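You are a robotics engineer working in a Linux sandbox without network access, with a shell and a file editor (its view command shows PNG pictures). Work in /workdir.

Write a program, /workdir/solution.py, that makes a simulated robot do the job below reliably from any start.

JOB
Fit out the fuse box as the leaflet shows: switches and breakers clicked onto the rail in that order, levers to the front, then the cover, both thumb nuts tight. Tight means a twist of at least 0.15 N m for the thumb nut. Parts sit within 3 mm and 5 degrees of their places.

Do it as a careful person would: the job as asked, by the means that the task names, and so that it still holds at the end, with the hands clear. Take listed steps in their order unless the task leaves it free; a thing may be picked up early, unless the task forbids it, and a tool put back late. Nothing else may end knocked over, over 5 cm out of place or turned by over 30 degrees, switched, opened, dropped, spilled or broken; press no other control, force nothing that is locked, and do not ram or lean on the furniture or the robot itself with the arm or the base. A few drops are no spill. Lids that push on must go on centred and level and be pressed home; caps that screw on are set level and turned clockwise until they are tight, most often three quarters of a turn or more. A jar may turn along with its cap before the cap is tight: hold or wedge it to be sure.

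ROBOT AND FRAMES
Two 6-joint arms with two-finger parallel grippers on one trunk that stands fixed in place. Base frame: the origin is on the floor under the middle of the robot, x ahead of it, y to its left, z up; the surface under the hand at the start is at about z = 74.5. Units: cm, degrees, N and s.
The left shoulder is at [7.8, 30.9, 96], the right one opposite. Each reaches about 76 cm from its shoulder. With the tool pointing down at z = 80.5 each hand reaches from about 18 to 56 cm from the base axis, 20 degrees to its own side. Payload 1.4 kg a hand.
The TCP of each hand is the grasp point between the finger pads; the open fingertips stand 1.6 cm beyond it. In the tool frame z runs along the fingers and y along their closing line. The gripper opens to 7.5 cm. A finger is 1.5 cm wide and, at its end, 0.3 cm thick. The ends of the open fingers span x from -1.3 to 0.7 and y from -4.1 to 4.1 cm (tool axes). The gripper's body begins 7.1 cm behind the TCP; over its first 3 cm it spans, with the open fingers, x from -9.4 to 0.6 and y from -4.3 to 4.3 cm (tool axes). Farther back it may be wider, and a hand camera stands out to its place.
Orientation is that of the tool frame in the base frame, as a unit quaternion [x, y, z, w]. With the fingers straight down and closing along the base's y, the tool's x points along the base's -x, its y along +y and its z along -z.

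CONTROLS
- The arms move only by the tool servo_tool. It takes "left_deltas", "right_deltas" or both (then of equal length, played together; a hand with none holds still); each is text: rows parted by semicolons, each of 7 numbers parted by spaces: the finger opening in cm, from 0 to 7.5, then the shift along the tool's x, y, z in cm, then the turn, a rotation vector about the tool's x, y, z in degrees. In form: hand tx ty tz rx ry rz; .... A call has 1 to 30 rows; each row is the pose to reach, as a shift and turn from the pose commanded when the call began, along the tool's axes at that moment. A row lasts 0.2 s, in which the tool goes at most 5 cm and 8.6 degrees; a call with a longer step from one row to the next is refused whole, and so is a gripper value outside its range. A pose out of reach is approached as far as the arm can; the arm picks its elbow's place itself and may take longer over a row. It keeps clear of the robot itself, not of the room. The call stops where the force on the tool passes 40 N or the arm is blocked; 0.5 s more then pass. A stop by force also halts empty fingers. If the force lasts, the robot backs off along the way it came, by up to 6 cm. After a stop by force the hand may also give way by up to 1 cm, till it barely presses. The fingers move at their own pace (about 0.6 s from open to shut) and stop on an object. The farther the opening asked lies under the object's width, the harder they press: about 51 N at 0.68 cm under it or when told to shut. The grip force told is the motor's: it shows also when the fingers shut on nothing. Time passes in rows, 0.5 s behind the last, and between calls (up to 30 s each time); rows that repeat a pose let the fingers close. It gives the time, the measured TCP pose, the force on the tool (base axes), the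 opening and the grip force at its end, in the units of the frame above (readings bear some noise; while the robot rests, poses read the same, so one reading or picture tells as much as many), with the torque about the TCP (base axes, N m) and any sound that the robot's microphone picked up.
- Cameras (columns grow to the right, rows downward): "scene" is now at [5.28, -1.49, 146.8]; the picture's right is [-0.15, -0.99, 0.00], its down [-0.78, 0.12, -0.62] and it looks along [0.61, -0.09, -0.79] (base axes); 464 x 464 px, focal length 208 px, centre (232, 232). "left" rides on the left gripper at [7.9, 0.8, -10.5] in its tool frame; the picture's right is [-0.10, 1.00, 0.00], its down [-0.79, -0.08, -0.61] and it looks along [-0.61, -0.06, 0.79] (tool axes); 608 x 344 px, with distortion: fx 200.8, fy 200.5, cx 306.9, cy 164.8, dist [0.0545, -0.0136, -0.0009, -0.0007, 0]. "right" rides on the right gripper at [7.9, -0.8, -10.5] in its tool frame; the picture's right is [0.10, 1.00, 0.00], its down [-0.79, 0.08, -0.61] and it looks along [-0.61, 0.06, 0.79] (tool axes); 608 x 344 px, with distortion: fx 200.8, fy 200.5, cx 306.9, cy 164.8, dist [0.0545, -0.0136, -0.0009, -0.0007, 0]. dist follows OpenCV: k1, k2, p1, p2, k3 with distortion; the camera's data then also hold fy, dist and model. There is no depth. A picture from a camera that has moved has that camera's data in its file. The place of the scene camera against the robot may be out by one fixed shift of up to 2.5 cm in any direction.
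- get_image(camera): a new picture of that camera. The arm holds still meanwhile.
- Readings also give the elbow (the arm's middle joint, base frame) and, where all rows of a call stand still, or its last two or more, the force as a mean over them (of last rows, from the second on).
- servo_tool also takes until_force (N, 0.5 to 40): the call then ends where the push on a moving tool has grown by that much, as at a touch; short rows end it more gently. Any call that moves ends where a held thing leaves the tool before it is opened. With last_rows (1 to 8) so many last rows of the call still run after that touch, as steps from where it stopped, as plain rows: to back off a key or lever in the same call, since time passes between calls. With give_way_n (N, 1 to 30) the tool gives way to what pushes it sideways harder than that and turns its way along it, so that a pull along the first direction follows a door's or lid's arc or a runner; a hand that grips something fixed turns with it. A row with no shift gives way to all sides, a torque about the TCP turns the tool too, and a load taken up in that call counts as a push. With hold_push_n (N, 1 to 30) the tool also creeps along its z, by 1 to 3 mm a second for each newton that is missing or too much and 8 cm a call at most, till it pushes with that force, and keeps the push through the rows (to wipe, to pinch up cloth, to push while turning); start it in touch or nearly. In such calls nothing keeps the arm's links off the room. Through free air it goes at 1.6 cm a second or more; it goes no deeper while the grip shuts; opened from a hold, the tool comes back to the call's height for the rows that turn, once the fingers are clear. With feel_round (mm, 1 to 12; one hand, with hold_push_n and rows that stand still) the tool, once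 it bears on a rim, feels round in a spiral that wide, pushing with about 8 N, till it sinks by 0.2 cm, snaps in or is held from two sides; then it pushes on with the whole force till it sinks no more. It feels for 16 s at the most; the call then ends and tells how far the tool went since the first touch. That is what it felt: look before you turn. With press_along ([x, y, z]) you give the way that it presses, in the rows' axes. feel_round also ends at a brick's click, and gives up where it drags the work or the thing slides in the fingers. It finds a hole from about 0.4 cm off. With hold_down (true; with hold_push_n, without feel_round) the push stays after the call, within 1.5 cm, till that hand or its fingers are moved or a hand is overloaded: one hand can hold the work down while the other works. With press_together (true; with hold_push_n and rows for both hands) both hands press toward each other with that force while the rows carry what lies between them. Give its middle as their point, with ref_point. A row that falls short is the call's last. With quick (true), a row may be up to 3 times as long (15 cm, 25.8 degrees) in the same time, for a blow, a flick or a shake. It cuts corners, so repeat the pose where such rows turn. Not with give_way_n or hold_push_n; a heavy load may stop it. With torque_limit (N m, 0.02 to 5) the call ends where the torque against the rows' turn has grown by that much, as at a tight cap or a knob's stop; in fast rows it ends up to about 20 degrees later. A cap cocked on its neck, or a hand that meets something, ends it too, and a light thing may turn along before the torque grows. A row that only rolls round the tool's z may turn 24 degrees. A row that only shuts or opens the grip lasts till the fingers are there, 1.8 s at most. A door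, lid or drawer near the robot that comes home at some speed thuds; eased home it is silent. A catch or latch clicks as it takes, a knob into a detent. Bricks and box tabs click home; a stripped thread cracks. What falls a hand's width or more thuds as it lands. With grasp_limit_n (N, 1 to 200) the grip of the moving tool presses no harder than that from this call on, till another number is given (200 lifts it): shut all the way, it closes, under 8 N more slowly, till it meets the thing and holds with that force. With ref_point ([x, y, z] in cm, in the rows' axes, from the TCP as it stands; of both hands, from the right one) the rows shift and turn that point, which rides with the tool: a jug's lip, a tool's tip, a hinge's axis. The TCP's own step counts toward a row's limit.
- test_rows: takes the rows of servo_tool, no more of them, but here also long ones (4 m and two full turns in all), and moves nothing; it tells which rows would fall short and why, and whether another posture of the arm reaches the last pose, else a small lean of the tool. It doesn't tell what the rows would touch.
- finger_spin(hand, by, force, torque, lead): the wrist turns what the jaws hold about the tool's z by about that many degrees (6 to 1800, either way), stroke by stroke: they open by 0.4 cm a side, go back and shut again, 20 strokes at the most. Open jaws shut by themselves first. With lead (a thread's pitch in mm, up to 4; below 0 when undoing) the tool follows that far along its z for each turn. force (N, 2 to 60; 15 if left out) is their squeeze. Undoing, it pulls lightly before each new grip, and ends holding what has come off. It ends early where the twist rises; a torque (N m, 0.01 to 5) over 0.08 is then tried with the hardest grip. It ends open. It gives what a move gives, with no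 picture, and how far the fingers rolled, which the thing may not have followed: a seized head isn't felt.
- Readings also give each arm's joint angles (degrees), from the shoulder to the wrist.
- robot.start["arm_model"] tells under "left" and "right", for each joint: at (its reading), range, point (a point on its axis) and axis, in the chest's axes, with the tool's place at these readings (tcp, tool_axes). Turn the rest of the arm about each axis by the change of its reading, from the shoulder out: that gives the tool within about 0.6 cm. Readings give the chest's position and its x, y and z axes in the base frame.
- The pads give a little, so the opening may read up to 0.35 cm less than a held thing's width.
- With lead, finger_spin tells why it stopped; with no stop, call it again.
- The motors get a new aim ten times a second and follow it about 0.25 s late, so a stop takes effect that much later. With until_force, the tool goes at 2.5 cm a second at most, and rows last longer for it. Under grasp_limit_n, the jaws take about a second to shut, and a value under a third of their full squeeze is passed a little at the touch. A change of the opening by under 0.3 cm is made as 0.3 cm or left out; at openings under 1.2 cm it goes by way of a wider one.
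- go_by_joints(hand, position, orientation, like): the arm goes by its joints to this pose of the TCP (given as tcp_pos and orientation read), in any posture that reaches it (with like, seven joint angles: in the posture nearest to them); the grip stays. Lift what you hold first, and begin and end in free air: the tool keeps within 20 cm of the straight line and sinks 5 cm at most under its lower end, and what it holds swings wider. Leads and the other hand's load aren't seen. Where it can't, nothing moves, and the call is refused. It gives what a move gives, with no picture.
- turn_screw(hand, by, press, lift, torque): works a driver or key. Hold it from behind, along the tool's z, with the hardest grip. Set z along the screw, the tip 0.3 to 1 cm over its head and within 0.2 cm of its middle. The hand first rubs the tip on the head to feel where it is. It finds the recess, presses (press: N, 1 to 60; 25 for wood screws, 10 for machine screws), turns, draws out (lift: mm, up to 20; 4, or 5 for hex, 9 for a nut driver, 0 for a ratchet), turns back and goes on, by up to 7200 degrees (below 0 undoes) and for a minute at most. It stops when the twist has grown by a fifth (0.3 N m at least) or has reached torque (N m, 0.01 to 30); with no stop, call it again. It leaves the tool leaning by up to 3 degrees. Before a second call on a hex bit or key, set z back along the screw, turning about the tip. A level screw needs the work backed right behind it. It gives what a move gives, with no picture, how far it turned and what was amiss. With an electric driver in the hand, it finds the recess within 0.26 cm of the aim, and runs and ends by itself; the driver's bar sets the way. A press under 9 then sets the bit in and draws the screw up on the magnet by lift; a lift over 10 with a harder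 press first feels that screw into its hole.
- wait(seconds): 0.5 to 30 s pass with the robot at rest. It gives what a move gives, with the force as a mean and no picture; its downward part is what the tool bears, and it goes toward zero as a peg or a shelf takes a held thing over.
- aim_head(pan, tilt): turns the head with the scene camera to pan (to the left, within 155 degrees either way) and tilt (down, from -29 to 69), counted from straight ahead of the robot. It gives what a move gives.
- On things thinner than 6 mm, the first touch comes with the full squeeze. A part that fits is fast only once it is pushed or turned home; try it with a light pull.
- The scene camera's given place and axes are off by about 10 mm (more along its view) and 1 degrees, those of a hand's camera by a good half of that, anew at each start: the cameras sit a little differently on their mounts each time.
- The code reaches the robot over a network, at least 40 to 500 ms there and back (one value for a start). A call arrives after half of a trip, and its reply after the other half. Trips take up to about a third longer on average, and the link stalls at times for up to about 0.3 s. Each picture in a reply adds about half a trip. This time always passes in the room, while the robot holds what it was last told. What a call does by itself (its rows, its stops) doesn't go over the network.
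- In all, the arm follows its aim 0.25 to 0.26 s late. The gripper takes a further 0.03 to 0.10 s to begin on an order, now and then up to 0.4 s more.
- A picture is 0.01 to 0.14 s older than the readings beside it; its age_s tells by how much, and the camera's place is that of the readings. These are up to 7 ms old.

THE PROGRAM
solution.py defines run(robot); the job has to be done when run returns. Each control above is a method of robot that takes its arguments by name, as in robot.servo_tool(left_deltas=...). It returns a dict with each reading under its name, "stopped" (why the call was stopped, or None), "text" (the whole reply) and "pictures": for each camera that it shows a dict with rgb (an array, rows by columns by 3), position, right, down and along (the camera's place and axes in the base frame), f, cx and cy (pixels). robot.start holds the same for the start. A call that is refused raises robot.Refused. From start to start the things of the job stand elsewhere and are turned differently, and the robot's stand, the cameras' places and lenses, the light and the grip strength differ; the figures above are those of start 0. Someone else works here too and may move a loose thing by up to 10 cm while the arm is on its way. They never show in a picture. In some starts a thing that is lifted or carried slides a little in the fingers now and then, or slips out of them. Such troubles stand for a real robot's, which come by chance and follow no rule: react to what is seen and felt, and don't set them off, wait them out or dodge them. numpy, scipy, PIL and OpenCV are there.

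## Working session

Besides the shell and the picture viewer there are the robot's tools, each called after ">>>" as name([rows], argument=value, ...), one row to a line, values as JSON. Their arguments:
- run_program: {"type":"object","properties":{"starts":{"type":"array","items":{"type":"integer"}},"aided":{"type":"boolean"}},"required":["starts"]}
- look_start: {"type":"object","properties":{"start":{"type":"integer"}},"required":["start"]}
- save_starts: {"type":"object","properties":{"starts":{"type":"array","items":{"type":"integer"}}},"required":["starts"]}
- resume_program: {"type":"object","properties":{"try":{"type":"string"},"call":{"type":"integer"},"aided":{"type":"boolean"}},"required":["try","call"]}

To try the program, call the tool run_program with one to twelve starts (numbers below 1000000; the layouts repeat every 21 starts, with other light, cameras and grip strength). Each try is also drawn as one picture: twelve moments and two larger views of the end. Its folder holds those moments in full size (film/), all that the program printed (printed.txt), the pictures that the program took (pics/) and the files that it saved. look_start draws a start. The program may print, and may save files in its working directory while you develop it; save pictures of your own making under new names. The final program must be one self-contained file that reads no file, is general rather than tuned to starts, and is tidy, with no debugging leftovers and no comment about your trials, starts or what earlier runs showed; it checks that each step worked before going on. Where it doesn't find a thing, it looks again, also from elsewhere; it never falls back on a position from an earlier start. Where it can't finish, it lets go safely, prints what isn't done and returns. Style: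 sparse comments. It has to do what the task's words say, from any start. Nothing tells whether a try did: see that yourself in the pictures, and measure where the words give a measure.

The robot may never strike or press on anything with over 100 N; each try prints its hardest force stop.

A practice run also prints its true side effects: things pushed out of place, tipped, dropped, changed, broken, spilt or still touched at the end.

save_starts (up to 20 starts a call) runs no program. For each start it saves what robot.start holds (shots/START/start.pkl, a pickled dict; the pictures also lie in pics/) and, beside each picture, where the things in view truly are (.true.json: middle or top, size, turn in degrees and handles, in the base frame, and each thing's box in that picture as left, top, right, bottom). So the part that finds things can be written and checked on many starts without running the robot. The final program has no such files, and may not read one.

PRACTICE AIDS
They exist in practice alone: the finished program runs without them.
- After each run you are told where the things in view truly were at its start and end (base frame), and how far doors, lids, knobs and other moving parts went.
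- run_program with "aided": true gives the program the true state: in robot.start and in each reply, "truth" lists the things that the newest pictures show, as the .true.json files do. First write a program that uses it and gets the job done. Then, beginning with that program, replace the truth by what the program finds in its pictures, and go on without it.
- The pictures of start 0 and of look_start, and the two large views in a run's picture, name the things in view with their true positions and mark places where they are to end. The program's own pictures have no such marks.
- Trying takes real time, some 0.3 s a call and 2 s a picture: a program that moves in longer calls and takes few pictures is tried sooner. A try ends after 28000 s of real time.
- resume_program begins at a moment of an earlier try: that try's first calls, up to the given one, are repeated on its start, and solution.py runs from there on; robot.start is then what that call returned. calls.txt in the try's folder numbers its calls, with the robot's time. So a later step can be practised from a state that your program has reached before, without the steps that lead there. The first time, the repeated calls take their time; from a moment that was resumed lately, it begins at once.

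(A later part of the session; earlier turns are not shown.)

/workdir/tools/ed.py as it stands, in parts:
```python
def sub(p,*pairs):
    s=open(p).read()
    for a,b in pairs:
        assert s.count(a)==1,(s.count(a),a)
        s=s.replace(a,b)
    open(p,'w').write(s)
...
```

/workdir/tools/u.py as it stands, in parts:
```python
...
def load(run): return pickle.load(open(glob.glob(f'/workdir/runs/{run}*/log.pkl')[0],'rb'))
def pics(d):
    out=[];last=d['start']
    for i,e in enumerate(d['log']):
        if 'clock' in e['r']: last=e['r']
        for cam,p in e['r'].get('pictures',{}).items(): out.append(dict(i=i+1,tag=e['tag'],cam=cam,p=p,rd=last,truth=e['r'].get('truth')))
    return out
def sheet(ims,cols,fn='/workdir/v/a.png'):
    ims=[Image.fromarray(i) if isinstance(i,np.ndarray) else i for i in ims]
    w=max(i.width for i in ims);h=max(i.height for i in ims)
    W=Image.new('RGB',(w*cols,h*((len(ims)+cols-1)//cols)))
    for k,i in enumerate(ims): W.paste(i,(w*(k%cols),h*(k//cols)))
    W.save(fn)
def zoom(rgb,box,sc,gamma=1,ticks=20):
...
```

```bash
cd /workdir; cat src/i_search.py src/j_plan.py src/k_handle.py
```

```text
# ---------------------------------------------------------------- finding things

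CHANCE_MERIT = 0.75
LEANINGS = [shift(z=2) @ spin(axis, degrees) for axis in (X, Y) for degrees in (-60, -30, 30, 60)]


def patches(view, tint, size, others):
    """Rays to patches of a tint, the plainest first, leaving out those on the other bodies."""
    like = view.likeness[tint]
    peak = (cv2.GaussianBlur(like, (0, 0), 0.35 * size) - cv2.GaussianBlur(like, (0, 0), size)) * view.free
    v, u = np.nonzero((peak == cv2.dilate(peak, np.ones((2 * int(size) + 1,) * 2))) & (peak > 0.015))
    for pixel in np.c_[u, v][np.argsort(-peak[v, u])][:80]:
        around = view.rays(pixel + np.array(list(itertools.product((-3, 0, 3), repeat=2))))
        if np.abs(cast_all(others, around)[1] - TINTS[tint]).max(1).min() > 40:
            yield around[4]


def alike(thing, T, other):
    """Whether two poses are much the same, a nut's turn about its own axis aside."""
    moved = carry(T, [(0, 0, 0), thing.mark]) - carry(other, [(0, 0, 0), thing.mark])
    return np.linalg.norm(moved[1]) < 1.2 and np.linalg.norm(moved[1] - moved[0]) < 0.6


class Finder(Mover):
    def hunches(self, view, camera, thing, point):
        """Batches of rough poses in the camera, each with its spread; the likelier batches come first."""
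        turn, eye, others = camera[:3, :3], inv(camera)[:3, 3], self.bodies(camera, thing)
        if not thing.tint:
            spread = both(turn) @ np.sqrt(spreads(1.5, 1.5, 1.5, 6, 6, 8))
            yield [(camera @ shift(point[0] + x, point[1] + y, TABLE_Z), spread)
                   for x, y in itertools.product(range(-12, 13, 2), repeat=2)]
            return
        size, marks = thing.patch * view.f / np.linalg.norm(point - eye), []
        for ray in patches(view, thing.tint, size, others):
            depth, ray = cast_all(others, ray[None])[0][0], ray @ turn
            if ray[2] < -0.2 and np.linalg.norm(eye + ray * (point - eye)[2] / ray[2] - point) < 20:
                floor = max(eye[2] + depth * ray[2], TABLE_Z)
                marks += [(unit(ray), floor)] + [(unit(ray), TABLE_Z + 1)] * int(floor > TABLE_Z + 3)
        spread = np.sqrt(spreads(*[0.15 * thing.patch + 0.15] * 2, 0.1, 7, 7, 10))
        for stances in (thing.stances[:1], thing.stances[1:], LEANINGS):
            batch = []
            for (ray, floor), stance, yaw in itertools.islice(itertools.product(marks, stances, range(0, 360, 30)), 380):
                height = floor + carry(stance, thing.mark)[2]
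                T = standing(*eye + ray * (height - eye[2]) / ray[2], yaw) @ pose(stance[:3, :3]) @ shift(*-thing.mark)
                deeper = np.r_[3 * thing.shape.spacing * ray, 0, 0, 0]
                batch.append((camera @ T, both(turn) @ lever(-T[:3, :3] @ thing.mark) @ np.c_[spread, deeper]))
            yield batch

    def weighed(self, view, camera, thing, T, hunch, spread):
        """The fit near T, without merit if the tint is wrong or the thing would be inside another."""
        others = self.bodies(camera, thing)
        _, T = search(view, thing.shape, T, 0.4 * spread, others, (2.5, 1.8, 1.2, 0.9), 60)
        fit = Fit(view, thing.shape, T, others, np.linalg.inv(spread @ spread.T), hunch)
        fit.merit *= np.exp(-fit.surprise / 120)
        if thing.tint:
            middle, mark = carry(fit.T, [thing.shape.middle]), view.pixels(carry(fit.T, [thing.mark]))
            room = min(shape.distance(carry(inv(at), middle), 1)[0] for shape, at in others)
            fit.merit *= room > (-0.1 if thing in self.nuts else 0.3)
            fit.merit *= 1 if view.sample(mark, view.likeness[thing.tint]) > 0.05 else 0.4
        return fit

    def guesses(self, view, camera, thing, point):
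        """The likeliest poses of a thing that lies somewhere round a point."""
        fits = []
        for batch, enough in zip(self.hunches(view, camera, thing, point), (1 if thing in self.nuts else 0.74, 0.7, 0)):
            rough = [(*search(view, thing.shape, T, spread, (), (4, 2.5, 2.1), 45), T, spread) for T, spread in batch]
            rough.sort(key=lambda found: -found[0])
            fits += [self.weighed(view, camera, thing, *found[1:]) for found in rough[:30 if thing.tint else 8]]
            fits = sorted((fit for fit in fits if fit.merit > CHANCE_MERIT), key=lambda fit: -fit.merit)
            if fits and fits[0].quality > enough:
                break
        return [inv(camera) @ fit.T for fit in fits]

    def ranked(self, thing, poses, sights):
        """Distinct poses with what each picture has to say for them, the best first."""
        ranking = []
        for T in poses:
            if len(ranking) < 8 and not any(alike(thing, T, other) for other, _ in ranking):
                spread, votes = lever(-T[:3, :3] @ thing.shape.middle) @ np.sqrt(spreads(0.5, 0.5, 0.3, 3, 3, 3)), []
                for view, camera in sights:
                    turned = both(camera[:3, :3]) @ spread
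                    _, near = search(view, thing.shape, camera @ T, turned, (), (4, 2.5, 2.1), 200)
                    fit = self.weighed(view, camera, thing, near, camera @ T, turned)
                    votes.append((fit.merit - CHANCE_MERIT) * min(1, fit.count / 40))
                ranking.append((inv(camera) @ fit.T if votes[-1] > 0 else T, np.array(votes)))
        return sorted((entry for entry in ranking if entry[1].sum() > 0), key=lambda entry: -entry[1].sum())

    def adopt(self, arm, view, camera, thing, ranking):
        """Takes the best pose for true if two pictures agree on it and it has no close rival."""
        T, votes = ranking[0]
        rivals = [against.sum() for other, against in ranking
                  if not alike(thing, T, other) and np.linalg.norm((T - other)[:3] @ np.r_[thing.shape.middle, 1]) < 2]
        lead = votes.sum() - max(rivals + [2 if thing in self.nuts else 0]) * (len(votes) < 4)
        if (votes > 0.15).sum() < 2 or votes[-1] < 0.15 or lead < 0.6:
            return False
        if thing.tint:
            self.put(thing, T, spreads(1, 1, 1, 6, 6, 6))
        else:
            self.put(thing, standing(*T[:2, 3], TABLE_Z, yaw_of(T)), spreads(4, 4, 0.03, 0.1, 0.1, 8))
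        if not self.track(arm, view, thing, camera @ T):
            thing.T = None
        return thing.T is not None

    def level(self, thing):
        """What seems to stand nearly level does stand level."""
        for stance in thing.stances[:1 if thing in self.nuts else None]:
            up = (thing.T @ inv(stance))[:3, 2]
            if up[2] > np.cos((10 if thing in self.nuts else 3.5) * DEG):
                information = spreads(0, 0, 0, 1, 1, 0) / (0.6 * DEG) ** 4
                pull = information @ np.r_[0, 0, 0, np.cross(up, Z)]
                self.belief.update(self.belief.slopes((thing, np.eye(6))), pull, information)

    def find(self, point, *things, arm=None, looks=24):
        """Looks for things from one side after another, round a point first and then all over the table."""
        right, left = sorted(board.T[1, 3] for board in (self.rack, self.tray))
        spots = itertools.product((32, 44, 56), np.linspace(right - 3, left + 3, 6), [TABLE_Z + 2])
        spots = [point] * 2 + sorted(map(np.array, spots), key=lambda spot: np.linalg.norm(spot - point)) * 2
        sights, rankings = [], {thing: [] for thing in things}
        for thing in things:
            thing.T = None
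        for turn, lean in itertools.islice(itertools.cycle(((-30, 10), (30, 10), (0, 25), (-60, 0), (60, 0))), looks):
            hints = [carry(T, thing.shape.middle) for thing in rankings for T, votes in rankings[thing][:1] if votes.sum() > 0.45]
            hints = [hint for hint in hints if np.linalg.norm(hint - hints[0]) < 20]
            spot = np.clip(np.mean(hints, axis=0) if hints else spots.pop(0), (28, right - 14, TABLE_Z), (62, left + 14, 99))
            looker = arm or self.free_arm(spot)
            self.travel(looker, self.vantage(looker, spot, 20 if things[0] in self.nuts else 26, turn, lean), 7.5)
            view = self.picture(looker)
            unseen = [mark for mark in self.landmarks(spot) if things[0].tint and not self.track(looker, view, mark)]
            sights = sights[-3:] + [(view, looker.camera.tool @ inv(looker.tool))]
            for thing in list(rankings):
                poses = [T for T, _ in rankings[thing][:4]]
                rankings[thing] = self.ranked(thing, poses + self.guesses(*sights[-1], thing, spot), sights)
                if rankings[thing] and self.adopt(looker, *sights[-1], thing, rankings[thing]):
                    del rankings[thing]
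            for mark in unseen:
                self.track(looker, view, mark)
            if not rankings:
                for thing in things:
                    self.level(thing)
                return
        raise Setback("not found: " + ", ".join(thing.name for thing in rankings))

    def overview(self, pan):
        """Rough poses of the box and the two boards, which stand side by side, from the head's camera."""
        self.robot.aim_head(pan=pan, tilt=52)
        picture = self.robot.get_image(camera="scene")["pictures"]["scene"]
        view, camera = View(picture), inv(camera_pose(picture))
        spread = both(camera[:3, :3]) @ np.sqrt(spreads(2.5, 2.5, 0.5, 0, 0, 7))

        def best_near(shape, y):
            score, T = max((search(view, shape, camera @ shift(x, y, TABLE_Z), spread, (), (2.5, 2.1, 1.2), 80)
                            for x in range(34, 66, 5)), key=lambda found: found[0])
            return score, inv(camera) @ T

        shapes = self.box.shape, self.rack.shape, self.tray.shape.joined(self.cover.shape, COVER_ON_BOARD)
        layouts = itertools.product(*([best_near(shape, y) for y in range(-70, 71, 5)] for shape in shapes))
        layouts = [layout for layout in layouts if np.diff(np.sort([T[1, 3] for _, T in layout])).min() > 24]
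        best = max(layouts, key=lambda layout: sum(score for score, _ in layout))
        return [standing(*T[:2, 3], TABLE_Z, yaw_of(T)) for _, T in best]


# ---------------------------------------------------------------- choosing grips

def way_in(tool):
    """The upward direction between the fingers, along which they come and go."""
    return unit(Z - tool[2, 1] * tool[:3, 1])


def raised(tool, height):
    return shift(*height * way_in(tool)) @ tool


def free_spots(bench, thing):
    """A few spots of the table with room for a thing, the best first."""
    sides = [board.T[1, 3] for board in (bench.rack, bench.tray)]
    spots = np.array(list(itertools.product(range(28, 52, 3), np.arange(min(sides), max(sides) + 9, 3), [TABLE_Z])))
    room = np.full(len(spots), 15.0)
    for other in bench.known(thing):
        room = np.minimum(room, other.shape.distance(carry(inv(other.place), spots + 0.7 * Z), 15))
    needed = min(np.ptp(thing.shape.skin, axis=0).max() / 2 + 1, room.max())
    merit = np.where(room >= needed, np.minimum(room, 10), -np.inf)
    merit -= 0.04 * np.linalg.norm(spots - thing.middle, axis=1) + 0.05 * (spots[:, 0] - 39) ** 2
    chosen = []
    while len(chosen) < 5 and merit.max() > -np.inf:
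        chosen.append(spots[merit.argmax()])
        merit[np.linalg.norm(spots - chosen[-1], axis=1) < 12] = -np.inf
    return chosen


class Plan:
    """The cheapest chain of grips, with rests on the table between them, that brings a part to one of its goals."""
    START, REGRIP = 0, 4.0

    def __init__(self, bench, thing, goals):
        self.bench, self.thing, self.first_rest = bench, thing, 1 + len(goals)
        self.holds = [(arm, grip) for arm in bench.arms for grip in thing.grips]
        if thing.holder:
            self.holds.append((thing.holder, self.present_grip()))
        rests = [standing(*spot, yaw) @ stance
                 for spot in free_spots(bench, thing) for stance in thing.stances[:3] for yaw in range(0, 360, 20)]
        self.poses = np.array([thing.place] + goals + rests)
        self.costs = self.rough_costs()
        self.costs[1:self.first_rest, [not grip.final for _, grip in self.holds]] = np.inf
        self.openings = {}
        while True:
            chain = self.cheapest()
            untried = [link for link in chain if link not in self.openings]
            if not untried:
                break
            if len(self.openings) > 1500:
                raise Setback(f"no free way to grip the {thing.name}")
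            for link in untried:
                self.weigh(*link)
        self.arm, self.grip = self.holds[chain[0][1]]
        self.opening = self.openings[chain[0]]
        stop = chain[0 if thing.holder else 1][0]
        self.next_pose, self.arrives = self.poses[stop], stop < self.first_rest

    def present_grip(self):
        grip, T = self.thing.grip, inv(self.thing.T)
        slid, turned = apart(grip.T @ shift(*PAD), T @ shift(*PAD))
        return Grip(T, grip.width, 0, grip.final and slid < 0.8 and turned < 25)

    def rough_costs(self):
        """Cost of each hold at each pose, by reach, lean and the table alone."""
        costs = np.empty((len(self.poses), len(self.holds)))
        for k, (arm, grip) in enumerate(self.holds):
            tools = self.poses @ grip.T
            tools[self.START] = self.poses[self.START] @ grip.taking
            points, extra = hand_points(round(grip.width + 1, 1))
            lowest = (tools[:, 2, :3] @ points.T - extra).min(1) + tools[:, 2, 3] - TABLE_Z
            margin = np.minimum(arm.links.margin(tools), arm.links.margin(shift(z=2.5) @ tools) + 0.3)
            cost = grip.cost + np.maximum(2.2 - margin, 0) ** 2 + 1.5 * (1 + tools[:, 2, 2])
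            cost += np.abs(arm.links.joints(tools)[:, 4:]).sum(1) / 400
            costs[:, k] = np.where((lowest > 0.02) & (margin > 0.6) & (np.abs(tools[:, 2, 1]) < 0.75), cost, np.inf)
        return costs

    def cheapest(self):
        """Pairs of pose and hold, in the order in which they come."""
        onward, rests = np.full(len(self.poses), np.inf), slice(self.first_rest, None)
        onward[1:self.first_rest] = 0
        usable = len(self.holds) - bool(self.thing.holder)
        for _ in range(4):
            holding = (self.costs + onward[:, None]).min(0)
            onward[rests] = self.REGRIP + (self.costs[rests] + holding)[:, :usable].min(1)
        chain, stop, hold = [], self.START, usable
        while onward[stop] > 0:
            if chain or not self.thing.holder:
                hold = (self.costs[stop] + holding)[:usable].argmin()
                chain.append((stop, hold))
            stop = (self.costs[:, hold] + onward).argmin()
            chain.append((stop, hold))
            if len(chain) > 10 or np.isinf(onward[stop] + sum(self.costs[link] for link in chain)):
                raise Setback(f"the {self.thing.name} can't be gripped where it is")
        return chain

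    def weigh(self, stop, hold):
        """Picks the opening, and adds what it costs that things are near or, as a last resort, get brushed."""
        grip = self.holds[hold][1]
        tool = self.poses[stop] @ (grip.taking if stop == self.START else grip.T)
        tools = [raised(tool, height) for height in (0, 0.7, 1.5, 2.5, 4)]
        shut = self.bench.clearance(tools, grip.width, [self.thing])
        choices = []
        for play in (1.0, 0.7, 0.4):
            opening = min(grip.width + 2 * play, 7.5)
            choices.append((min(self.bench.clearance(tools, opening, [self.thing]), play - 0.2), opening))
        room, self.openings[stop, hold] = max(choices)
        room = min(room, shut)
        if room > 0.02:
            self.costs[stop, hold] += 6 * max(0.3 - room, 0)
        else:
            self.costs[stop, hold] += 15 - 30 * room if stop == self.START and room > -0.4 else np.inf


# ---------------------------------------------------------------- taking and leaving things

OVERRUN = 1.8  # the soft arm springs on by this much once the box slides


class Handler(Finder):
    def pick(self, thing, arm, grip, opening):
        def tool(height):
            return raised(thing.T @ grip.taking, height)

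        planned = tool(0)
        depth = max((carry(thing.T, thing.shape.skin) - carry(planned, FINGERTIP[0])) @ way_in(planned))
        depth = float(np.clip(depth, 1.5, 4))
        self.travel(arm, tool(depth + 3), opening)
        self.check(arm, thing)
        if np.any(np.greater(apart(planned, tool(0)), (1.5, 8))):
            raise Setback(f"the {thing.name} has moved")
        arm.settle(tool(depth), within=0.2, tries=2)
        self.check(arm, thing)
        arm.move(tool(depth - 0.3))
        if arm.settle(tool(0), within=0.15, tries=1) > 0.5:
            raise Setback(f"the fingers did not get round the {thing.name}")
        arm.fingers(0)
        if abs(arm.width - grip.width) > 0.6:
            raise Setback(f"the fingers missed the {thing.name}")
        self.hold(arm, thing, grip)
        arm.move(shift(z=2.5) @ arm.tool, pace=0.7)

    def hold(self, arm, thing, grip):
        """From here on the part rides with the tool, squared up by the pads."""
        T = inv(arm.tool) @ thing.T
        pad = T @ grip.T @ shift(*PAD)
        T = shift(y=-pad[1, 3]) @ spin(np.cross(pad[:3, 1], Y), 1 / DEG, pad[:3, 3]) @ T
        about = lever(T[:3, 3] - PAD)
        self.put(thing, T, about @ spreads(0.15, 0.05, 0.2, 1 + apart(grip.T, grip.taking)[1] / 2, 2, 1) @ about.T, arm)
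        arm.held, thing.grip = thing, grip

    def release(self, arm, play=0.7):
        thing, tool = arm.held, arm.tool
        arm.held = None
        self.put(thing, thing.place, spreads(0.2, 0.2, 0.2, 1.5, 1.5, 1.5))
        arm.move(tool)
        arm.fingers(min(arm.width + 2 * play, 7.5))
        arm.move(raised(tool, 2), arm.links.leaned(raised(tool, 4.5)), pace=1)

    def set_down(self, thing, rest):
        arm = thing.holder
        self.travel(arm, shift(z=3) @ rest @ inv(thing.T))
        self.look(arm, thing, *self.landmarks(rest[:3, 3]))
        arm.settle(shift(z=1) @ rest @ inv(thing.T), within=0.25, tries=1)
        arm.move(rest @ inv(thing.T), force=-2 * Z, pace=0.5, rest=1)
        self.release(arm, 1)
        self.look(arm, thing)

    def withdraw(self, arm):
        """Eases off, lets go of anything that isn't a part, and rises."""
        if arm.dropped:
            self.put(arm.held, arm.held.place, spreads(2, 2, 2, 20, 20, 20))
            arm.held = None
        tool = arm.links.leaned(arm.tool, 0)
        if not arm.held:
            arm.move(tool, rest=2, opening=min(arm.width + 1.4, 7.5))
        if tool[2, 3] < TABLE_Z + 14:
            arm.move(*(arm.links.leaned(raised(tool, height), 0.3) for height in (2, 4.5)), pace=1)

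    def shove(self, arm, begin, end, at=None):
        """Takes the box along on the table, leaning into it as hard as its friction asks."""
        way = unit(end[:3, 3] - begin[:3, 3])
        force = 0.65 * self.box.weight
        with contextlib.suppress(Setback):
            arm.push(begin, [2 * way, 0.8 * force * way], pace=0.8)
            for _ in range(4):
                arm.move(end, force=force * way, at=at, pace=1, rest=1)
                short = (end[:3, 3] - arm.tool[:3, 3]) @ way
                if short < 1.2:
                    break
                force += min(0.7 * short, 4)
        moved = (arm.tool[:3, 3] - begin[:3, 3]) * (1, 1, 0)
        self.put(self.box, shift(*moved) @ self.box.T, spreads(1, 1, 0.02, 0.05, 0.05, 4))
        last = shift(*moved) @ pose(end[:3, :3], begin[:3, 3])
        arm.move(last, pace=2)
        return last

    def reach_box(self, touches, goal, opening, back=np.eye(4)):
        """Brings the arm that reaches best to one of these tool poses in the box's frame."""
        def reserve(choice):
            return min(*choice[0].links.margin(np.array([self.box.T, goal]) @ choice[1]), 2.5)

        arm, touch = max(((arm, touch) for touch in touches for arm in self.arms), key=reserve)
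        self.travel(arm, shift(z=5) @ back @ self.box.T @ touch, opening)
        self.check(arm, self.box)
        if arm.settle(back @ self.box.T @ touch, tries=0) > 1.2:
            raise Setback("the hand did not get to the box's wall")
        return arm, touch

    def drag_box(self, place):
        """Drags the open box by its front wall."""
        touches = [shift(-7.35, 0, RIM - 0.3) @ pointing(yaw, lean) for lean in (0, 12, 24) for yaw in (90, -90)]
        arm, touch = self.reach_box(touches, shift(*place), 3)
        arm.fingers(0)
        last = self.shove(arm, self.box.T @ touch, shift(*place) @ touch, place + RIM * Z)
        arm.fingers(3)
        arm.move(shift(z=4) @ last)

    def push_box(self, yaw, distance):
        """Pushes the box along yaw with shut fingers, off its middle if it has to be squared."""
        way = carry(spin(Z, yaw), X)
        aside = np.clip(yaw_of(self.box.T) * DEG * (200 / distance + 5), -4, 4)
        spot = spin(Z, yaw) @ shift(-abs(way @ (7.5, 13.5, 0)) - 0.9, aside, 5.6)
        touches = [spot @ spin(Y, -20) @ pointing(turn) for turn in (90, -90)]
        onward, back = shift(*(distance - OVERRUN) * way), shift(*-1.6 * way)
        arm, touch = self.reach_box(touches, onward @ self.box.T, 0, back)
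        arm.move(back @ self.shove(arm, self.box.T @ touch, onward @ self.box.T @ touch))
```

```bash
cd /workdir; cat src/m_job.py; cat exp/lib.py exp/e7.py
```

```text
# ---------------------------------------------------------------- the job

WORK_X, WORK_Y = 38.0, -2.0  # both arms reach the whole box here
NUT_TORQUE = 0.22


class Job(Handler):
    def __init__(self, robot):
        super().__init__(robot)
        self.home, self.rolled = None, 0
        self.seats = {part: shift(0, slot_y(part.tint), RAIL_TOP - GROOVE) for part in self.breakers}
        self.seats.update({nut: shift(0, y, RIM + PLATE) for nut, y in zip(self.nuts, (-STUD_Y, STUD_Y))})
        self.seats[self.cover] = shift(z=RIM)

    def goal(self, thing):
        return self.box.T @ self.seats[thing]

    def over(self, thing, height, aside=0.0):
        """The tool pose that holds a part over its place."""
        return self.goal(thing) @ shift(0, -aside, height) @ inv(thing.T)

    def offset(self, thing):
        return inv(self.goal(thing)) @ thing.place

    def sits(self, thing, *within):
        offset = self.offset(thing)
        turned = tilt_of(offset) / 3 if thing in self.nuts else apart(offset, np.eye(4))[1]
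        return np.all(np.abs(offset[:3, 3]) < within) and turned < 4

    def fasten(self, thing):
        """From here on the part counts as a piece of the box."""
        self.box.shape = self.box.shape.joined(thing.shape, self.seats[thing][:3, 3])
        self.box.weight += thing.weight
        thing.T = None

    def survey(self, box):
        self.home, self.fixtures = None, self.fixtures[:1]
        for arm in self.arms:
            if arm.busy:
                self.park(arm)
        rough = dict(zip((box, self.rack, self.tray), self.overview(next(self.pans))))
        for thing, T in rough.items():
            self.put(thing, T, spreads(3, 3, 0.03, 0.1, 0.1, 3))
        self.find(box.middle, box, looks=5)
        for board in (self.rack, self.tray):
            self.put(board, shift(*box.T[:3, 3] - rough[box][:3, 3]) @ rough[board], spreads(1, 1, 0.03, 0.1, 0.1, 2))
        # The hands keep out of the room behind the box, where the leaflet stands, and beyond the boards.
        right = min(self.rack.T[1, 3], self.tray.T[1, 3])
        self.fixtures += [(Shape([((15, 40), span(24), (0, 22), WHITE)]), box.T),
                          (Shape([((0, 100), (right - 60, right - 26), (0, 22), WHITE)]), shift(z=TABLE_Z))]
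        self.find(carry(self.tray.T, COVER_ON_BOARD), self.cover, looks=6)
        self.home = box.T
        for part in self.breakers:
            part.last_seen = self.rack.middle + 5 * Z
        for nut in self.nuts:
            nut.last_seen = carry(self.tray.T, (-10, 0, 2))
        self.find_nuts()

    def find_nuts(self):
        with contextlib.suppress(Setback):
            self.find(np.mean([nut.last_seen for nut in self.nuts], axis=0), *self.nuts, looks=6)
            # A nut that lies gets the nearer stud.
            seats = sorted((self.seats[nut] for nut in self.nuts), key=lambda seat: apart(self.box.T @ seat, self.tray.T))
            self.seats.update(zip(sorted(self.nuts, key=lambda nut: -tilt_of(nut.T)), seats))

    def review(self, thing, arm=None):
        """Looks at a thing from above, and searches for it if it is not where it should be."""
        if thing.T is not None:
            looker = arm or self.free_arm(thing.middle)
            self.travel(looker, self.vantage(looker, thing.middle, 26), 7.5)
            with contextlib.suppress(Setback):
                return self.check(looker, thing)
        self.find(thing.last_seen, thing, arm=arm)

    def fetch_box(self, box):
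        place = np.array([WORK_X, min(WORK_Y, carry(self.rack.T, self.rack.shape.skin)[:, 1].min() - 17), TABLE_Z])
        for slack in (1, 1.3, 2):
            if np.all(np.abs([*(box.T[:3, 3] - place)[:2], yaw_of(box.T)]) < slack * np.array([1.5, 1.8, 5])):
                break
            self.drag_box(place)
            self.review(box)
        self.find(box.middle, box, arm=self.free_arm(self.rack.middle))
        with contextlib.suppress(Setback):
            self.find(self.breakers[0].last_seen, *sorted(self.breakers, key=lambda part: part.tint == "black"), looks=8)

    def return_box(self, box):
        for _ in range(8):
            x, y, _ = self.home[:3, 3] + (-0.5, 0.5, 0) - box.T[:3, 3]
            if abs(y) > 2.1:
                self.push_box(90 * np.sign(y), abs(y) / np.ceil(abs(y) / 13))
            elif x > 2.1:
                self.push_box(0, x / np.ceil(x / 13))
            else:
                return
            self.review(box)
        raise Setback("the box did not get back to its place")

    def bring(self, thing):
        """Gets a part into a grip from which it can be fitted."""
        for _ in range(10):
            plan = Plan(self, thing, [self.goal(thing) @ spin(Z, yaw) for yaw in range(0, 360, 15 if thing in self.nuts else 360)])
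            if not thing.holder:
                self.pick(thing, plan.arm, plan.grip, plan.opening)
                self.check(plan.arm, thing)
            elif plan.arrives:
                self.seats[thing] = inv(self.box.T) @ plan.next_pose
                return thing.holder
            else:
                self.set_down(thing, plan.next_pose)
        raise Setback(f"no good grip on the {thing.name}")

    def snapped(self):
        return any("snap" in arm.heard for arm in self.arms)

    def fit_breaker(self, part):
        if not (self.snapped() and self.sits(part, 0.3, 0.3, 0.3)):
            arm = self.bring(part)
            self.left.heard = self.right.heard = ""
            self.lower_breaker(arm, part)
            self.press_breaker(arm, part)
        if part.holder:
            self.release(part.holder)
        self.fasten(part)
        self.left.heard = self.right.heard = ""

    def lower_breaker(self, arm, part):
        """Brings it down a little to the right of its place, and slides it down its left neighbour."""
        self.travel(arm, self.over(part, 8, 1))
        self.check(arm, part, self.box)
        arm.move(self.over(part, 6, 1), self.over(part, 4, 0.8))
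        arm.settle(self.over(part, 3.4, 0.6), part.T[:3, 3], 0.2, 2)
        self.check(arm, part, self.box)
        height = 3.1 if part is self.breakers[-1] else 1.2
        arm.settle(self.over(part, height, 0.3), part.T[:3, 3], 0.15)
        back, left, foot = self.goal(part)[:3, (0, 1, 3)].T
        arm.move(self.over(part, height), force=left, at=foot + (height + 1.5) * Z, pace=0.5)
        arm.move(self.over(part, 0), force=left - 2.5 * Z, at=foot + 3 * Z, pace=0.4, rest=1)
        self.check(arm, part, self.box)
        if not self.sits(part, 0.2, 0.25, 0.3):
            arm.push(self.over(part, 0), [2 * k * back + 2 * left - 3 * Z for k in (1, -1, 0)], foot, pace=0.4, rest=1)
            self.check(arm, part, self.box)
        if not self.sits(part, 0.25, 0.3, 0.36):
            raise Setback(f"the {part.name} did not drop onto the rail")

    def press_breaker(self, arm, part):
        left, foot = self.goal(part)[:3, (1, 3)].T
        with contextlib.suppress(Setback):
            for force in (20, 28, 35):
                if not self.snapped():
                    arm.push(self.over(part, 0), [0.5 * left - force * Z], foot, rest=2)
        arm.push(self.over(part, 0), [-2 * Z], foot)
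        if not self.snapped():
            raise Setback(f"the {part.name} did not click")

    def lower_onto_studs(self, thing, heights, seated):
        """Lines a part up from some heights, and lets it down till it is no higher than seated."""
        arm = self.bring(thing)
        self.travel(arm, self.over(thing, 4.5))
        self.check(arm, thing, self.box)
        for height in heights:
            arm.settle(self.over(thing, height), thing.T[:3, 3], 0.08)
            self.check(arm, thing, self.box)
        if not self.sits(thing, 0.25, 0.25, 3):
            raise Setback(f"the {thing.name} is not lined up")
        middle = self.goal(thing)[:3, 3]
        arm.move(self.over(thing, seated / 2), force=-2 * Z, at=middle, pace=0.3, rest=2)
        self.check(arm, thing, self.box)
        for size in (1.5, 2.5):
            if not self.sits(thing, 0.3, 0.3, seated):
                circle = [(size * np.cos(a), size * np.sin(a), -1) for a in range(8)]
                arm.push(self.over(thing, seated / 2), circle + [-2 * Z], middle, pace=0.5, rest=2)
                self.check(arm, thing, self.box)
        if not self.sits(thing, 0.35, 0.35, seated + 0.1):
            raise Setback(f"the {thing.name} did not go onto its stud")
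        self.release(arm)
        self.check(arm, thing, self.box)

    def fit_cover(self, cover):
        def seated():
            return not cover.holder and self.sits(cover, 0.3, 0.3, 0.3) and tilt_of(self.offset(cover)) < 1.8

        if not seated():
            self.lower_onto_studs(cover, (2.8, 1.9, 1.9), 0.2)
        if not seated():
            raise Setback("the cover is not down")
        self.fasten(cover)
        self.find_nuts()

    def fit_nut(self, nut):
        if nut.holder or not self.sits(nut, 0.35, 0.35, 0.9):
            self.rolled = 0
            self.lower_onto_studs(nut, (1.8, 1.55), 0.8)
        if not self.sits(nut, 0.35, 0.35, 0.9):
            raise Setback("the nut did not stay on its stud")
        self.tighten(nut)
        self.fasten(nut)

    def tighten(self, nut):
        """Turns until the torque has been reached twice at the foot of the thread; backs off if it binds before."""
        def tool(height):
            height += KNURL + np.clip(self.offset(nut)[2, 3], 0, 0.7)
            return self.box.T @ pinch(self.seats[nut][:3, 3] + height * Z, pointing(yaw))

        arm = self.free_arm(nut.middle)
        out = nut.middle - arm.links.base
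        yaw = np.arctan2(out[1], out[0]) / DEG
        self.travel(arm, tool(4), 4.5)
        self.check(arm, nut, self.box)
        stops = jams = 0
        for _ in range(10):
            arm.settle(tool(0), within=0.1)
            rolled, stopped = arm.twist(720, NUT_TORQUE, 30 if stops else 18)
            self.rolled += rolled
            arm.move(shift(z=3) @ arm.tool, tool(3), opening=4.5)
            self.check(arm, nut, self.box)
            down = self.offset(nut)[2, 3] < (0.32 if self.rolled > 1440 else 0.08)
            stops += stopped and down
            jams = jams + 1 if stopped and not down else 0
            if stops == 2:
                return
            if jams == 3:
                arm.settle(tool(0))
                arm.twist(-360, 2 * NUT_TORQUE, 30)
                break
        raise Setback("the nut did not run down its thread")

    def recover(self, thing):
        for arm in self.arms:
            if arm.busy:
                with contextlib.suppress(Setback):
                    self.withdraw(arm)
        if self.home is None:
            return
        if thing.holder and not self.look(thing.holder, thing):
            self.lay_aside(thing)
        if thing is self.box or self.box in self.doubted or self.box.T is None:
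            self.review(self.box)
        if thing.grips and not thing.holder:
            if thing.T is not None and not self.sits(thing, 0.4, 0.4, 0.9):
                thing.T = None
            self.review(thing)

    def lay_aside(self, thing):
        """Lets go of a part just over a free spot of the table."""
        arm, spot = thing.holder, free_spots(self, thing)[0]
        lowest = carry(thing.place, thing.shape.skin)[:, 2].min()
        tool = shift(*(spot - thing.middle)[:2], TABLE_Z - lowest) @ arm.tool
        self.travel(arm, shift(z=3) @ tool)
        arm.move(arm.links.leaned(shift(z=0.3) @ tool), pace=0.5)
        self.release(arm, 1.5)

    def persist(self, step, thing, tries=10):
        for attempt in range(tries):
            try:
                if attempt or thing.T is None:
                    self.recover(thing)
                step(thing)
                return True
            except (Setback, self.robot.Refused) as trouble:
                print(f"{thing.name}, try {attempt + 1}: {trouble}")
        return False

    def stand_clear(self):
        for arm in self.arms:
            for step in (self.withdraw, lambda arm: arm.held and self.lay_aside(arm.held), self.park):
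                if arm.busy or arm.held:
                    with contextlib.suppress(Setback, self.robot.Refused):
                        step(arm)

    def work(self):
        steps = [("find the fuse box", self.survey, self.box), ("draw the box near", self.fetch_box, self.box)]
        steps += [(f"fit the {part.name}", self.fit_breaker, part) for part in self.breakers]
        steps += [("fit the cover", self.fit_cover, self.cover)]
        steps += [(f"tighten the {which} nut", self.fit_nut, nut) for which, nut in zip(("first", "second"), self.nuts)]
        while steps and self.persist(*steps[0][1:]):
            steps.pop(0)
        undone = [what for what, _, _ in steps]
        if undone:
            self.stand_clear()
        if self.home is not None and not self.persist(self.return_box, self.box):
            undone.append("put the box back")
        self.stand_clear()
        print("Not done: " + "; ".join(undone) if undone else "The fuse box is fitted out.")


def run(robot):
    Job(robot).work()


import pickle, time, traceback
np.set_printoptions(precision=2, suppress=True, linewidth=200)
LOG, NOTES = [], []
def note(*a):
    NOTES.append(f'[{len(LOG)}] ' + ' '.join(str(np.round(x, 2)) if isinstance(x, (float, np.floating)) else str(x) for x in a))
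def show(T): return np.r_[T[:3, 3], rotvec(T[:3, :3]) / DEG]
def showgap(a, b): g = gap(a, b); return np.r_[g[:3], g[3:] / DEG]
def ori(x, y, z, yaw=0, lean=0, roll=0): return shift(x, y, z) @ pointing(yaw, lean) @ spin(X, -roll)
class Spy:
    def __init__(s, robot): s._r = robot; s.start = robot.start; s.Refused = robot.Refused; s.truth = {}; s.eat(robot.start)
    def eat(s, r):
        n = 0
        for t in r.get('truth') or []:
            k = t['name']
            if k == 'thumb nut': k += str(n); n += 1
            s.truth[k] = t
    def __getattr__(s, k):
        def call(**kw):
            r = getattr(s._r, k)(**kw); s.eat(r)
            LOG.append(dict(tag=k, kw=kw, r=r))
            txt = ' | '.join(l for l in r['text'].split('\n') if not l.startswith(('clock', 'left_', 'right_', 'chest', 'head', 'left joints', 'right joints', 'stopped in', 'truth')))
            side = kw.get('hand') or ('left' if 'left_deltas' in kw else 'right')
            if k in ('get_image', 'aim_head'): note('pic', *kw.values())
            else: note(k[:5], side[0], 't=%.1f' % r['clock'], r[side + '_tcp_pos'], 'F', r.get(side + '_mean force', r[side + '_force']), 'g', r[side + '_grip_width'], r[side + '_grasp_force'], {a: b for a, b in kw.items() if 'deltas' not in a} or '', r['stopped'] or '', txt[:300])
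            return r
        return call
def true_pose(robot, name):
    for k, t in robot.truth.items():
        if k == name or k.split()[0] + ' part' == name or (name == 'cover' and k == 'fuse box cover'):
            if name == 'cover' and k == 'cover board': continue
            return standing(t['centre'][0], t['centre'][1], t['foot_top_z'][0], t['yaw'] + 90)
FITS = []
_fit = Fit.__init__
def fit_init(self, view, shape, T, others=(), prior=None, expected=None, *a, **k):
    _fit(self, view, shape, T, others, prior, expected, *a, **k)
    s = gap(expected, self.T) if expected is not None else None
    self.chi = s @ prior @ s if s is not None else 0; FITS.append(self)
Fit.__init__ = fit_init
_track = Bench.track
def track(self, arm, view, thing, *a, **k):
    t0 = time.process_time(); before = inv(arm.tool) @ thing.place; FITS.clear()
    ok = _track(self, arm, view, thing, *a, **k)
    fit = max(FITS, key=lambda f: f.quality)
    LOG[-1].setdefault('fits', []).append((thing.name, fit.T, carry(fit.T, fit.outline.points), fit.hits, fit.outline.sure))
    LOG[-1].update(mount=arm.camera.tool, tool=arm.tool, read=arm.read, width=arm.width, world=[(t.name, t.place) for t in self.known()])
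    note('   fit' if ok else '   NOFIT', thing.name, *['q%.2f/%d/x%d' % (f.quality, f.count, f.chi) for f in FITS], 'at', show(thing.place), 'chg', showgap(before, inv(arm.tool) @ thing.place), '%.1fs' % (time.process_time() - t0))
    return ok
Bench.track = track
_play = Arm.play
def play(self, *a, **k):
    try: return _play(self, *a, **k)
    finally: LOG[-1].update(cmd=self.command, read=self.read, side=self.side)
Arm.play = play
_plan = Plan.__init__
def plan(self, bench, thing, *a, **k):
    t0 = time.process_time(); _plan(self, bench, thing, *a, **k)
    out = []
    for s, h in self.cheapest():
        arm, g = self.holds[h]; T = self.poses[s] @ g.T
        out.append(f'{arm.side[0]} w{g.width:.1f} at {np.round(T[:3, 3])} z{np.round(T[:3, 2], 1)} m{arm.links.margin(T):.1f} c{self.costs[s, h]:.1f}')
    note('PLAN', thing.name, ' > '.join(out), len(self.openings), '%.1fs' % (time.process_time() - t0))
Plan.__init__ = plan
_sb = Setback.__init__
def sb(self, *a): _sb(self, *a); note('SETBACK', *a)
Setback.__init__ = sb
def run(robot):
    try: main(Spy(robot))
    except Exception: note(traceback.format_exc()); print(traceback.format_exc()[-900:])
    finally:
        pickle.dump(dict(start=robot.start, log=LOG), open('log.pkl', 'wb')); open('notes.txt', 'w').write('\n'.join(NOTES))
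def seed(b, robot):
    for t in b.things:
        T = true_pose(robot, t.name + (str(b.nuts.index(t)) if t in b.nuts else ''))
        if T is not None: b.put(t, T, spreads(.3, .3, .03, .1, .1, 1))
def mv(x=0, y=0, z=0): return np.array([x, y, z, 0, 0, 0.])
def tru(robot, name):
    B = true_pose(robot, 'fuse box')
    if B is None: return ''
    for k, t in robot.truth.items():
        if k == name or k.split()[0] + ' part' == name or (name == 'cover' and k == 'fuse box cover'):
            return f"TRUE {carry(inv(B), t['centre'])} yaw {t['yaw'] - robot.truth['fuse box']['yaw']} tilt {t['tilt']} box {B[:2, 3]} {yaw_of(B):.0f}"
_ranked = Finder.ranked
def ranked(self, thing, poses, sights):
    r = _ranked(self, thing, poses, sights)
    note('   RANK', thing.name, len(poses), *[f'{carry(T, thing.shape.middle).round(1)} t{tilt_of(T):.0f} y{yaw_of(T):.0f} {v.round(1)};' for T, v in r[:3]], 'cpu %.0f' % time.process_time())
    return r
Finder.ranked = ranked
def make(robot, tries=5):
    b = Job(robot); _check = b.check
    def check(arm, *things):
        try: _check(arm, *things)
        finally:
            t = things[0]
            if t.grips and b.box.T is not None: note('REL', t.name, show(b.offset(t)), *([tru(robot, 'thumb nut%d' % k) for k in (0, 1)] if t in b.nuts else [tru(robot, t.name)]))
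            elif not t.grips: note('BOX', show(t.T), tru(robot, 'fuse box'))
    b.check = check
    _p = b.persist
    def persist(step, thing): note('STEP', step.__name__, thing.name); return _p(step, thing, tries)
    b.persist = persist
    return b
def main(robot):
    b = make(robot, 6); b.work(); print(len(LOG), 'calls', 'cpu %.0f' % time.process_time(), 'MB', __import__('resource').getrusage(0).ru_maxrss // 1024)
```

```bash
cd /workdir; cat tools/u.py tools/b.sh tools/n.sh tools/nn.sh tools/o.py tools/off.py tools/ed.py; ls runs | tail -20
```

```text
import pickle,glob,numpy as np,cv2
from PIL import Image,ImageDraw
np.set_printoptions(precision=2,suppress=True,linewidth=200)
def load(run): return pickle.load(open(glob.glob(f'/workdir/runs/{run}*/log.pkl')[0],'rb'))
def pics(d):
    out=[];last=d['start']
    for i,e in enumerate(d['log']):
        if 'clock' in e['r']: last=e['r']
        for cam,p in e['r'].get('pictures',{}).items(): out.append(dict(i=i+1,tag=e['tag'],cam=cam,p=p,rd=last,truth=e['r'].get('truth')))
    return out
def sheet(ims,cols,fn='/workdir/v/a.png'):
    ims=[Image.fromarray(i) if isinstance(i,np.ndarray) else i for i in ims]
    w=max(i.width for i in ims);h=max(i.height for i in ims)
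    W=Image.new('RGB',(w*cols,h*((len(ims)+cols-1)//cols)))
    for k,i in enumerate(ims): W.paste(i,(w*(k%cols),h*(k//cols)))
    W.save(fn)
def zoom(rgb,box,sc,gamma=1,ticks=20):
    x0,y0,x1,y1=box
    a=(255*(rgb[y0:y1,x0:x1]/255.)**gamma).astype(np.uint8)
    im=Image.fromarray(a).resize((int((x1-x0)*sc),int((y1-y0)*sc)),Image.BICUBIC);D=ImageDraw.Draw(im)
    if ticks:
        for x in range(-(-x0//ticks)*ticks,x1,ticks):
            D.text(((x-x0+.5)*sc+2,0),str(x),fill='yellow')
            for y in range(-(-y0//ticks)*ticks,y1,ticks):
                u,v=(x-x0+.5)*sc,(y-y0+.5)*sc;D.ellipse((u-1,v-1,u+1,v+1),fill='red')
        for y in range(-(-y0//ticks)*ticks,y1,ticks): D.text((0,(y-y0+.5)*sc),str(y),fill='yellow')
    return im
#!/bin/bash
cd /workdir; cat src/[a-z]_*.py exp/lib.py exp/$1.py > solution.py; python3 -m pyflakes solution.py 2>/dev/null; python3 -c "import ast;ast.parse(open('solution.py').read())"
#!/bin/bash
# n.sh run from to [regex] [width]
awk -v a=$2 -v b=$3 '{n=substr($1,2)+0} /^\[/ && n>=a && n<=b' /workdir/runs/$1/notes.txt | grep -E "${4:-.}" | sed -E 's/ +/ /g; s/\[ /[/g; s/ \]/]/g; s/; the commanded pose is now the measured one//; s/, / /g' | cut -c1-${5:-200}
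#!/bin/bash
/workdir/tools/n.sh $1 $2 $3 "$4" 400 | sed -E 's/box \[[^]]*\] -?[0-9]+//g; s/w2.4 at //g; s/thumb nut//; s/chg.*//; s/ t=[0-9.]+//; s/\. / /g; s/\.\]/]/g' | cut -c1-${5:-190}
# overlay: o.py run scale cols n...
import sys;sys.path.insert(0,'/workdir/tools')
from u import *
exec(''.join(open(f).read() for f in sorted(glob.glob('/workdir/src/[a-e]_*.py'))))
d=load(sys.argv[1])['log'];sc=float(sys.argv[2]);ims=[]
for n in sys.argv[4:]:
    crop=(60,0,560,260);raw=n.endswith('r');n=n.rstrip('r')
    if ':' in n: n,c=n.split(':');crop=tuple(map(int,c.split(',')))
    e=d[int(n)-1];cam,p=next(iter(e['r']['pictures'].items()));v=View(p)
    if cam=='scene' and crop==(60,0,560,260): crop=(0,100,464,360)
    im=cv2.resize((255*np.clip(v.image/255,0,1)**.8).astype(np.uint8),None,fx=sc,fy=sc,interpolation=cv2.INTER_CUBIC)
    for name,T,pts,hits,sure in ([] if raw else e.get('fits',[])):
        for (x,y),h,s in zip((v.pixels(pts)+.5)*sc-.5,hits,sure):
            if abs(x)<1e4 and abs(y)<1e4: cv2.circle(im,(int(x*16),int(y*16)),12,((0,255,0) if s else (0,200,255)) if h else ((255,0,0) if s else (255,0,255)),-1,cv2.LINE_AA,4)
    im=np.ascontiguousarray(im[int(crop[1]*sc):int(crop[3]*sc),int(crop[0]*sc):int(crop[2]*sc)][::(1 if cam=='scene' else -1),::(1 if cam=='scene' else -1)])
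    cv2.putText(im,n,(3,12),0,.45,(255,255,0));ims.append(im)
sheet(ims,int(sys.argv[3]))
exec(open('/workdir/tools/s.py').read())
import time
class R0:
    Refused=KeyError
    def __init__(s,start): s.start=start
def bench_at(run,n):
    d=load(run);b=Job(R0(d['start']))
    e=next(e for e in d['log'][:n][::-1] if 'world' in e)
    todo=list(b.things)
    for name,T in e['world']:
        t=next(t for t in todo if t.name==name);todo.remove(t);b.put(t,T,spreads(.3,.3,.03,.1,.1,1))
    return b,d
def chain(p):
    out=[]
    for s,h in p.cheapest():
        arm,g=p.holds[h];T=p.poses[s]@g.T
        out.append(f'{arm.side[0]} w{g.width:.1f} at {np.round(T[:3,3])} z{np.round(T[:3,2],1)} m{arm.links.margin(T):.1f} c{p.costs[s,h]:.1f}')
    return ' > '.join(out)
def dress(b):
    for t in b.breakers+[b.cover]: b.fasten(t)
class P(Plan):
    def __init__(s,*a):
        s.ok=False
        try: super().__init__(*a);s.ok=True
        except Setback as e: s.err=e
def goals(b,t): return [b.goal(t) @ spin(Z, yaw) for yaw in range(0, 360, 15 if t in b.nuts else 360)]
def sub(p,*pairs):
    s=open(p).read()
    for a,b in pairs:
        assert s.count(a)==1,(s.count(a),a)
        s=s.replace(a,b)
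    open(p,'w').write(s)
def cut(p,a,b,new):
    s=open(p).read();i=s.index(a);j=s.index(b,i+1) if b else len(s)
    open(p,'w').write(s[:i]+new+s[j:])
013_start1
013_start18
013_start2
013_start8
014_start1
014_start3
014_start4
014_start8
015_start1
015_start11
015_start14
015_start18
015_start2
015_start5
015_start6
015_start8
016_start1
016_start18
016_start5
016_start8
```

```bash
cd /workdir; python3 - <<'E'
exec(open('tools/ed.py').read())
sub('tools/u.py',("def load(run): return pickle.load(open(glob.glob(f'/workdir/runs/{run}*/log.pkl')[0],'rb'))","def load(run): return pickle.load(open((glob.glob(f'/workdir/runs/{run}/log.pkl') or glob.glob(f'/workdir/runs/{run}*/log.pkl'))[0],'rb'))"))
E
cat tools/s.py; grep -n -E "leant|blocked" runs/016_start1/notes.txt | cut -c1-420; ls runs/016_start1 shots/1 shots/1/pics; du -sh runs; df -h . | tail -1
```

```text
import sys;sys.path.insert(0,'/workdir/tools')
from u import *
exec(''.join(open(f).read() for f in sorted(glob.glob('/workdir/src/[a-z]_*.py'))))
def ori(x, y, z, yaw=0, lean=0, roll=0): return shift(x, y, z) @ pointing(yaw, lean) @ spin(X, -roll)
def show(T): return np.r_[T[:3, 3], rotvec(T[:3, :3]) / DEG]
def showgap(a, b): g = gap(a, b); return np.r_[g[:3], g[3:] / DEG]
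K={'left':Linkage((6,30,96)),'right':Linkage((6,-30,96))}
779:[434] servo r t=1017.6 [35.57, -45.03, 83.66] F [-1.5, 1.1, 3.2] g 2.92 0.0   the right forearm leant on something, up to 21 N
784:[436] servo r t=1019.8 [35.83, -44.47, 82.31] F [0.6, 2.2, -2.2] g 2.92 0.0  stopped in row 3 (right hand): the arm was blocked; the commanded pose is now the measured one the right forearm leant on something, up to 35 N | stops so far: 1
785:[436] SETBACK stopped in row 3 (right hand): the arm was blocked; the commanded pose is now the measured one
786:[437] servo r t=1021.4 [35.79, -44.7, 83.01] F [0.03, 0.13, -0.33] g 4.32 0.0   the right forearm leant on something, up to 8 N | stops so far: 1
803:[446] servo r t=1053.1 [35.42, -45.62, 84.69] F [-0.9, 0.9, 3.4] g 2.96 0.0   the right forearm leant on something, up to 21 N | stops so far: 1
808:[448] servo r t=1055.3 [36.18, -46.01, 84.28] F [-0.3, 1.3, 0.9] g 2.96 0.1  stopped in row 4 (right hand): the arm was blocked; the commanded pose is now the measured one the right forearm leant on something, up to 33 N | stops so far: 2
809:[448] SETBACK stopped in row 4 (right hand): the arm was blocked; the commanded pose is now the measured one
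810:[449] servo r t=1056.9 [36.22, -46.09, 84.27] F [-0.09, 0.17, 0.36] g 4.35 0.0   the right forearm leant on something, up to 6 N | stops so far: 2
811:[450] servo r t=1058.8 [35.55, -45.81, 87.99] F [0.5, 0.9, -1.4] g 4.35 0.1   the right forearm leant on something, up to 4 N | stops so far: 2
runs/016_start1:
calls.txt
film
film.png
log.pkl
notes.txt
pics
printed.txt
solution.py

shots/1:
pics
start.pkl

shots/1/pics:
000_left.json
000_left.png
000_left.true.json
000_right.json
000_right.png
000_right.true.json
000_scene.json
000_scene.png
000_scene.true.json
2.2G	runs
/dev/vda        252G  3.7G   78G   5% /
```

```bash
cd /workdir; python3 - <<'E'
import json,glob
for s in (1,8,0,5):
    t=json.load(open(glob.glob(f'shots/{s}/pics/*scene.true.json')[0]))
    print(s, type(t))
    for k in (t if isinstance(t,list) else t.get('things',t)):
        if 'breaker' in k['name'] and 'board' not in k['name'] or 'switch' in k['name']: continue
        print('  ',k['name'],k.get('centre'),k.get('size'),k.get('yaw'),k.get('foot_top_z'))
E
```

```text
1 <class 'dict'>
   fuse box cover [49.3, -36.0, 77.5] [27.0, 15.0, 1.9] -92.0 [76.6, 78.5]
   thumb nut [37.6, -30.5, 76.6] [2.4, 2.4, 2.9] -171.0 [75.4, 77.8]
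   thumb nut [35.0, -42.9, 75.6] [2.4, 2.4, 2.9] 179.0 [73.6, 77.6]
   breaker board [46.0, 44.1, 75.3] [22.0, 22.0, 1.6] -91.0 [74.5, 76.1]
   fuse box [49.0, -2.5, 78.8] [30.0, 18.0, 8.5] -90.0 [74.5, 83.0]
   cover board [47.3, -35.9, 75.5] [29.0, 20.0, 2.1] -92.0 [74.5, 76.6]
8 <class 'dict'>
   fuse box cover [48.5, -35.5, 77.5] [27.0, 15.0, 1.9] -90.0 [76.6, 78.5]
   thumb nut [35.9, -31.0, 76.0] [2.4, 2.4, 2.9] 133.0 [74.0, 78.0]
   thumb nut [27.4, -39.6, 75.7] [2.4, 2.4, 2.9] 164.0 [74.2, 77.3]
   cover board [46.5, -35.5, 75.5] [29.0, 20.0, 2.1] -90.0 [74.5, 76.6]
   breaker board [47.9, 42.8, 75.3] [22.0, 22.0, 1.6] -91.0 [74.5, 76.1]
   polishing rag [38.2, -82.9, 96.1] None None None
0 <class 'dict'>
   fuse box cover [53.5, -55.5, 77.5] [27.0, 15.0, 1.9] -90.0 [76.6, 78.5]
   thumb nut [43.0, -50.5, 76.8] [2.4, 2.4, 2.9] -90.0 [75.4, 78.3]
   thumb nut [43.0, -60.5, 76.8] [2.4, 2.4, 2.9] -90.0 [75.4, 78.3]
   fuse box [54.0, -22.5, 78.8] [30.0, 18.0, 8.5] -90.0 [74.5, 83.0]
   breaker board [53.6, 24.2, 75.3] [22.0, 22.0, 1.6] -84.0 [74.5, 76.1]
   vice handle [59.3, 64.0, 77.7] None None None
5 <class 'dict'>
   fuse box cover [53.5, -40.5, 77.5] [27.0, 15.0, 1.9] -90.0 [76.6, 78.5]
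   thumb nut [43.0, -35.5, 76.8] [2.4, 2.4, 2.9] -90.0 [75.4, 78.3]
   thumb nut [43.0, -45.5, 76.8] [2.4, 2.4, 2.9] -90.0 [75.4, 78.3]
   cover board [51.5, -40.5, 75.5] [29.0, 20.0, 2.1] -90.0 [74.5, 76.6]
   breaker board [52.8, 39.4, 75.3] [22.0, 22.0, 1.6] -91.0 [74.5, 76.1]
```

```bash
cd /workdir; python3 - <<'E'
exec(open('tools/s.py').read())
d=load('016_start1')
P=[p for p in pics(d) if p['cam']=='scene']
print([p['i'] for p in P])
p=P[0]['p']
ims=[zoom(np.asarray(p['rgb']),(200,60,464,400),2.6)]
r=d['log'][433]['r']; print(r['right_elbow'], r['right_joint angles'], r['right_tcp_pos'])
sheet(ims,1)
E
```

```text
[6]
[16.8, -38.88, 119.5] [-39.7, 27.0, 0.0, 108.2, 47.1, 77.5, 59.7] [35.57, -45.03, 83.66]
```

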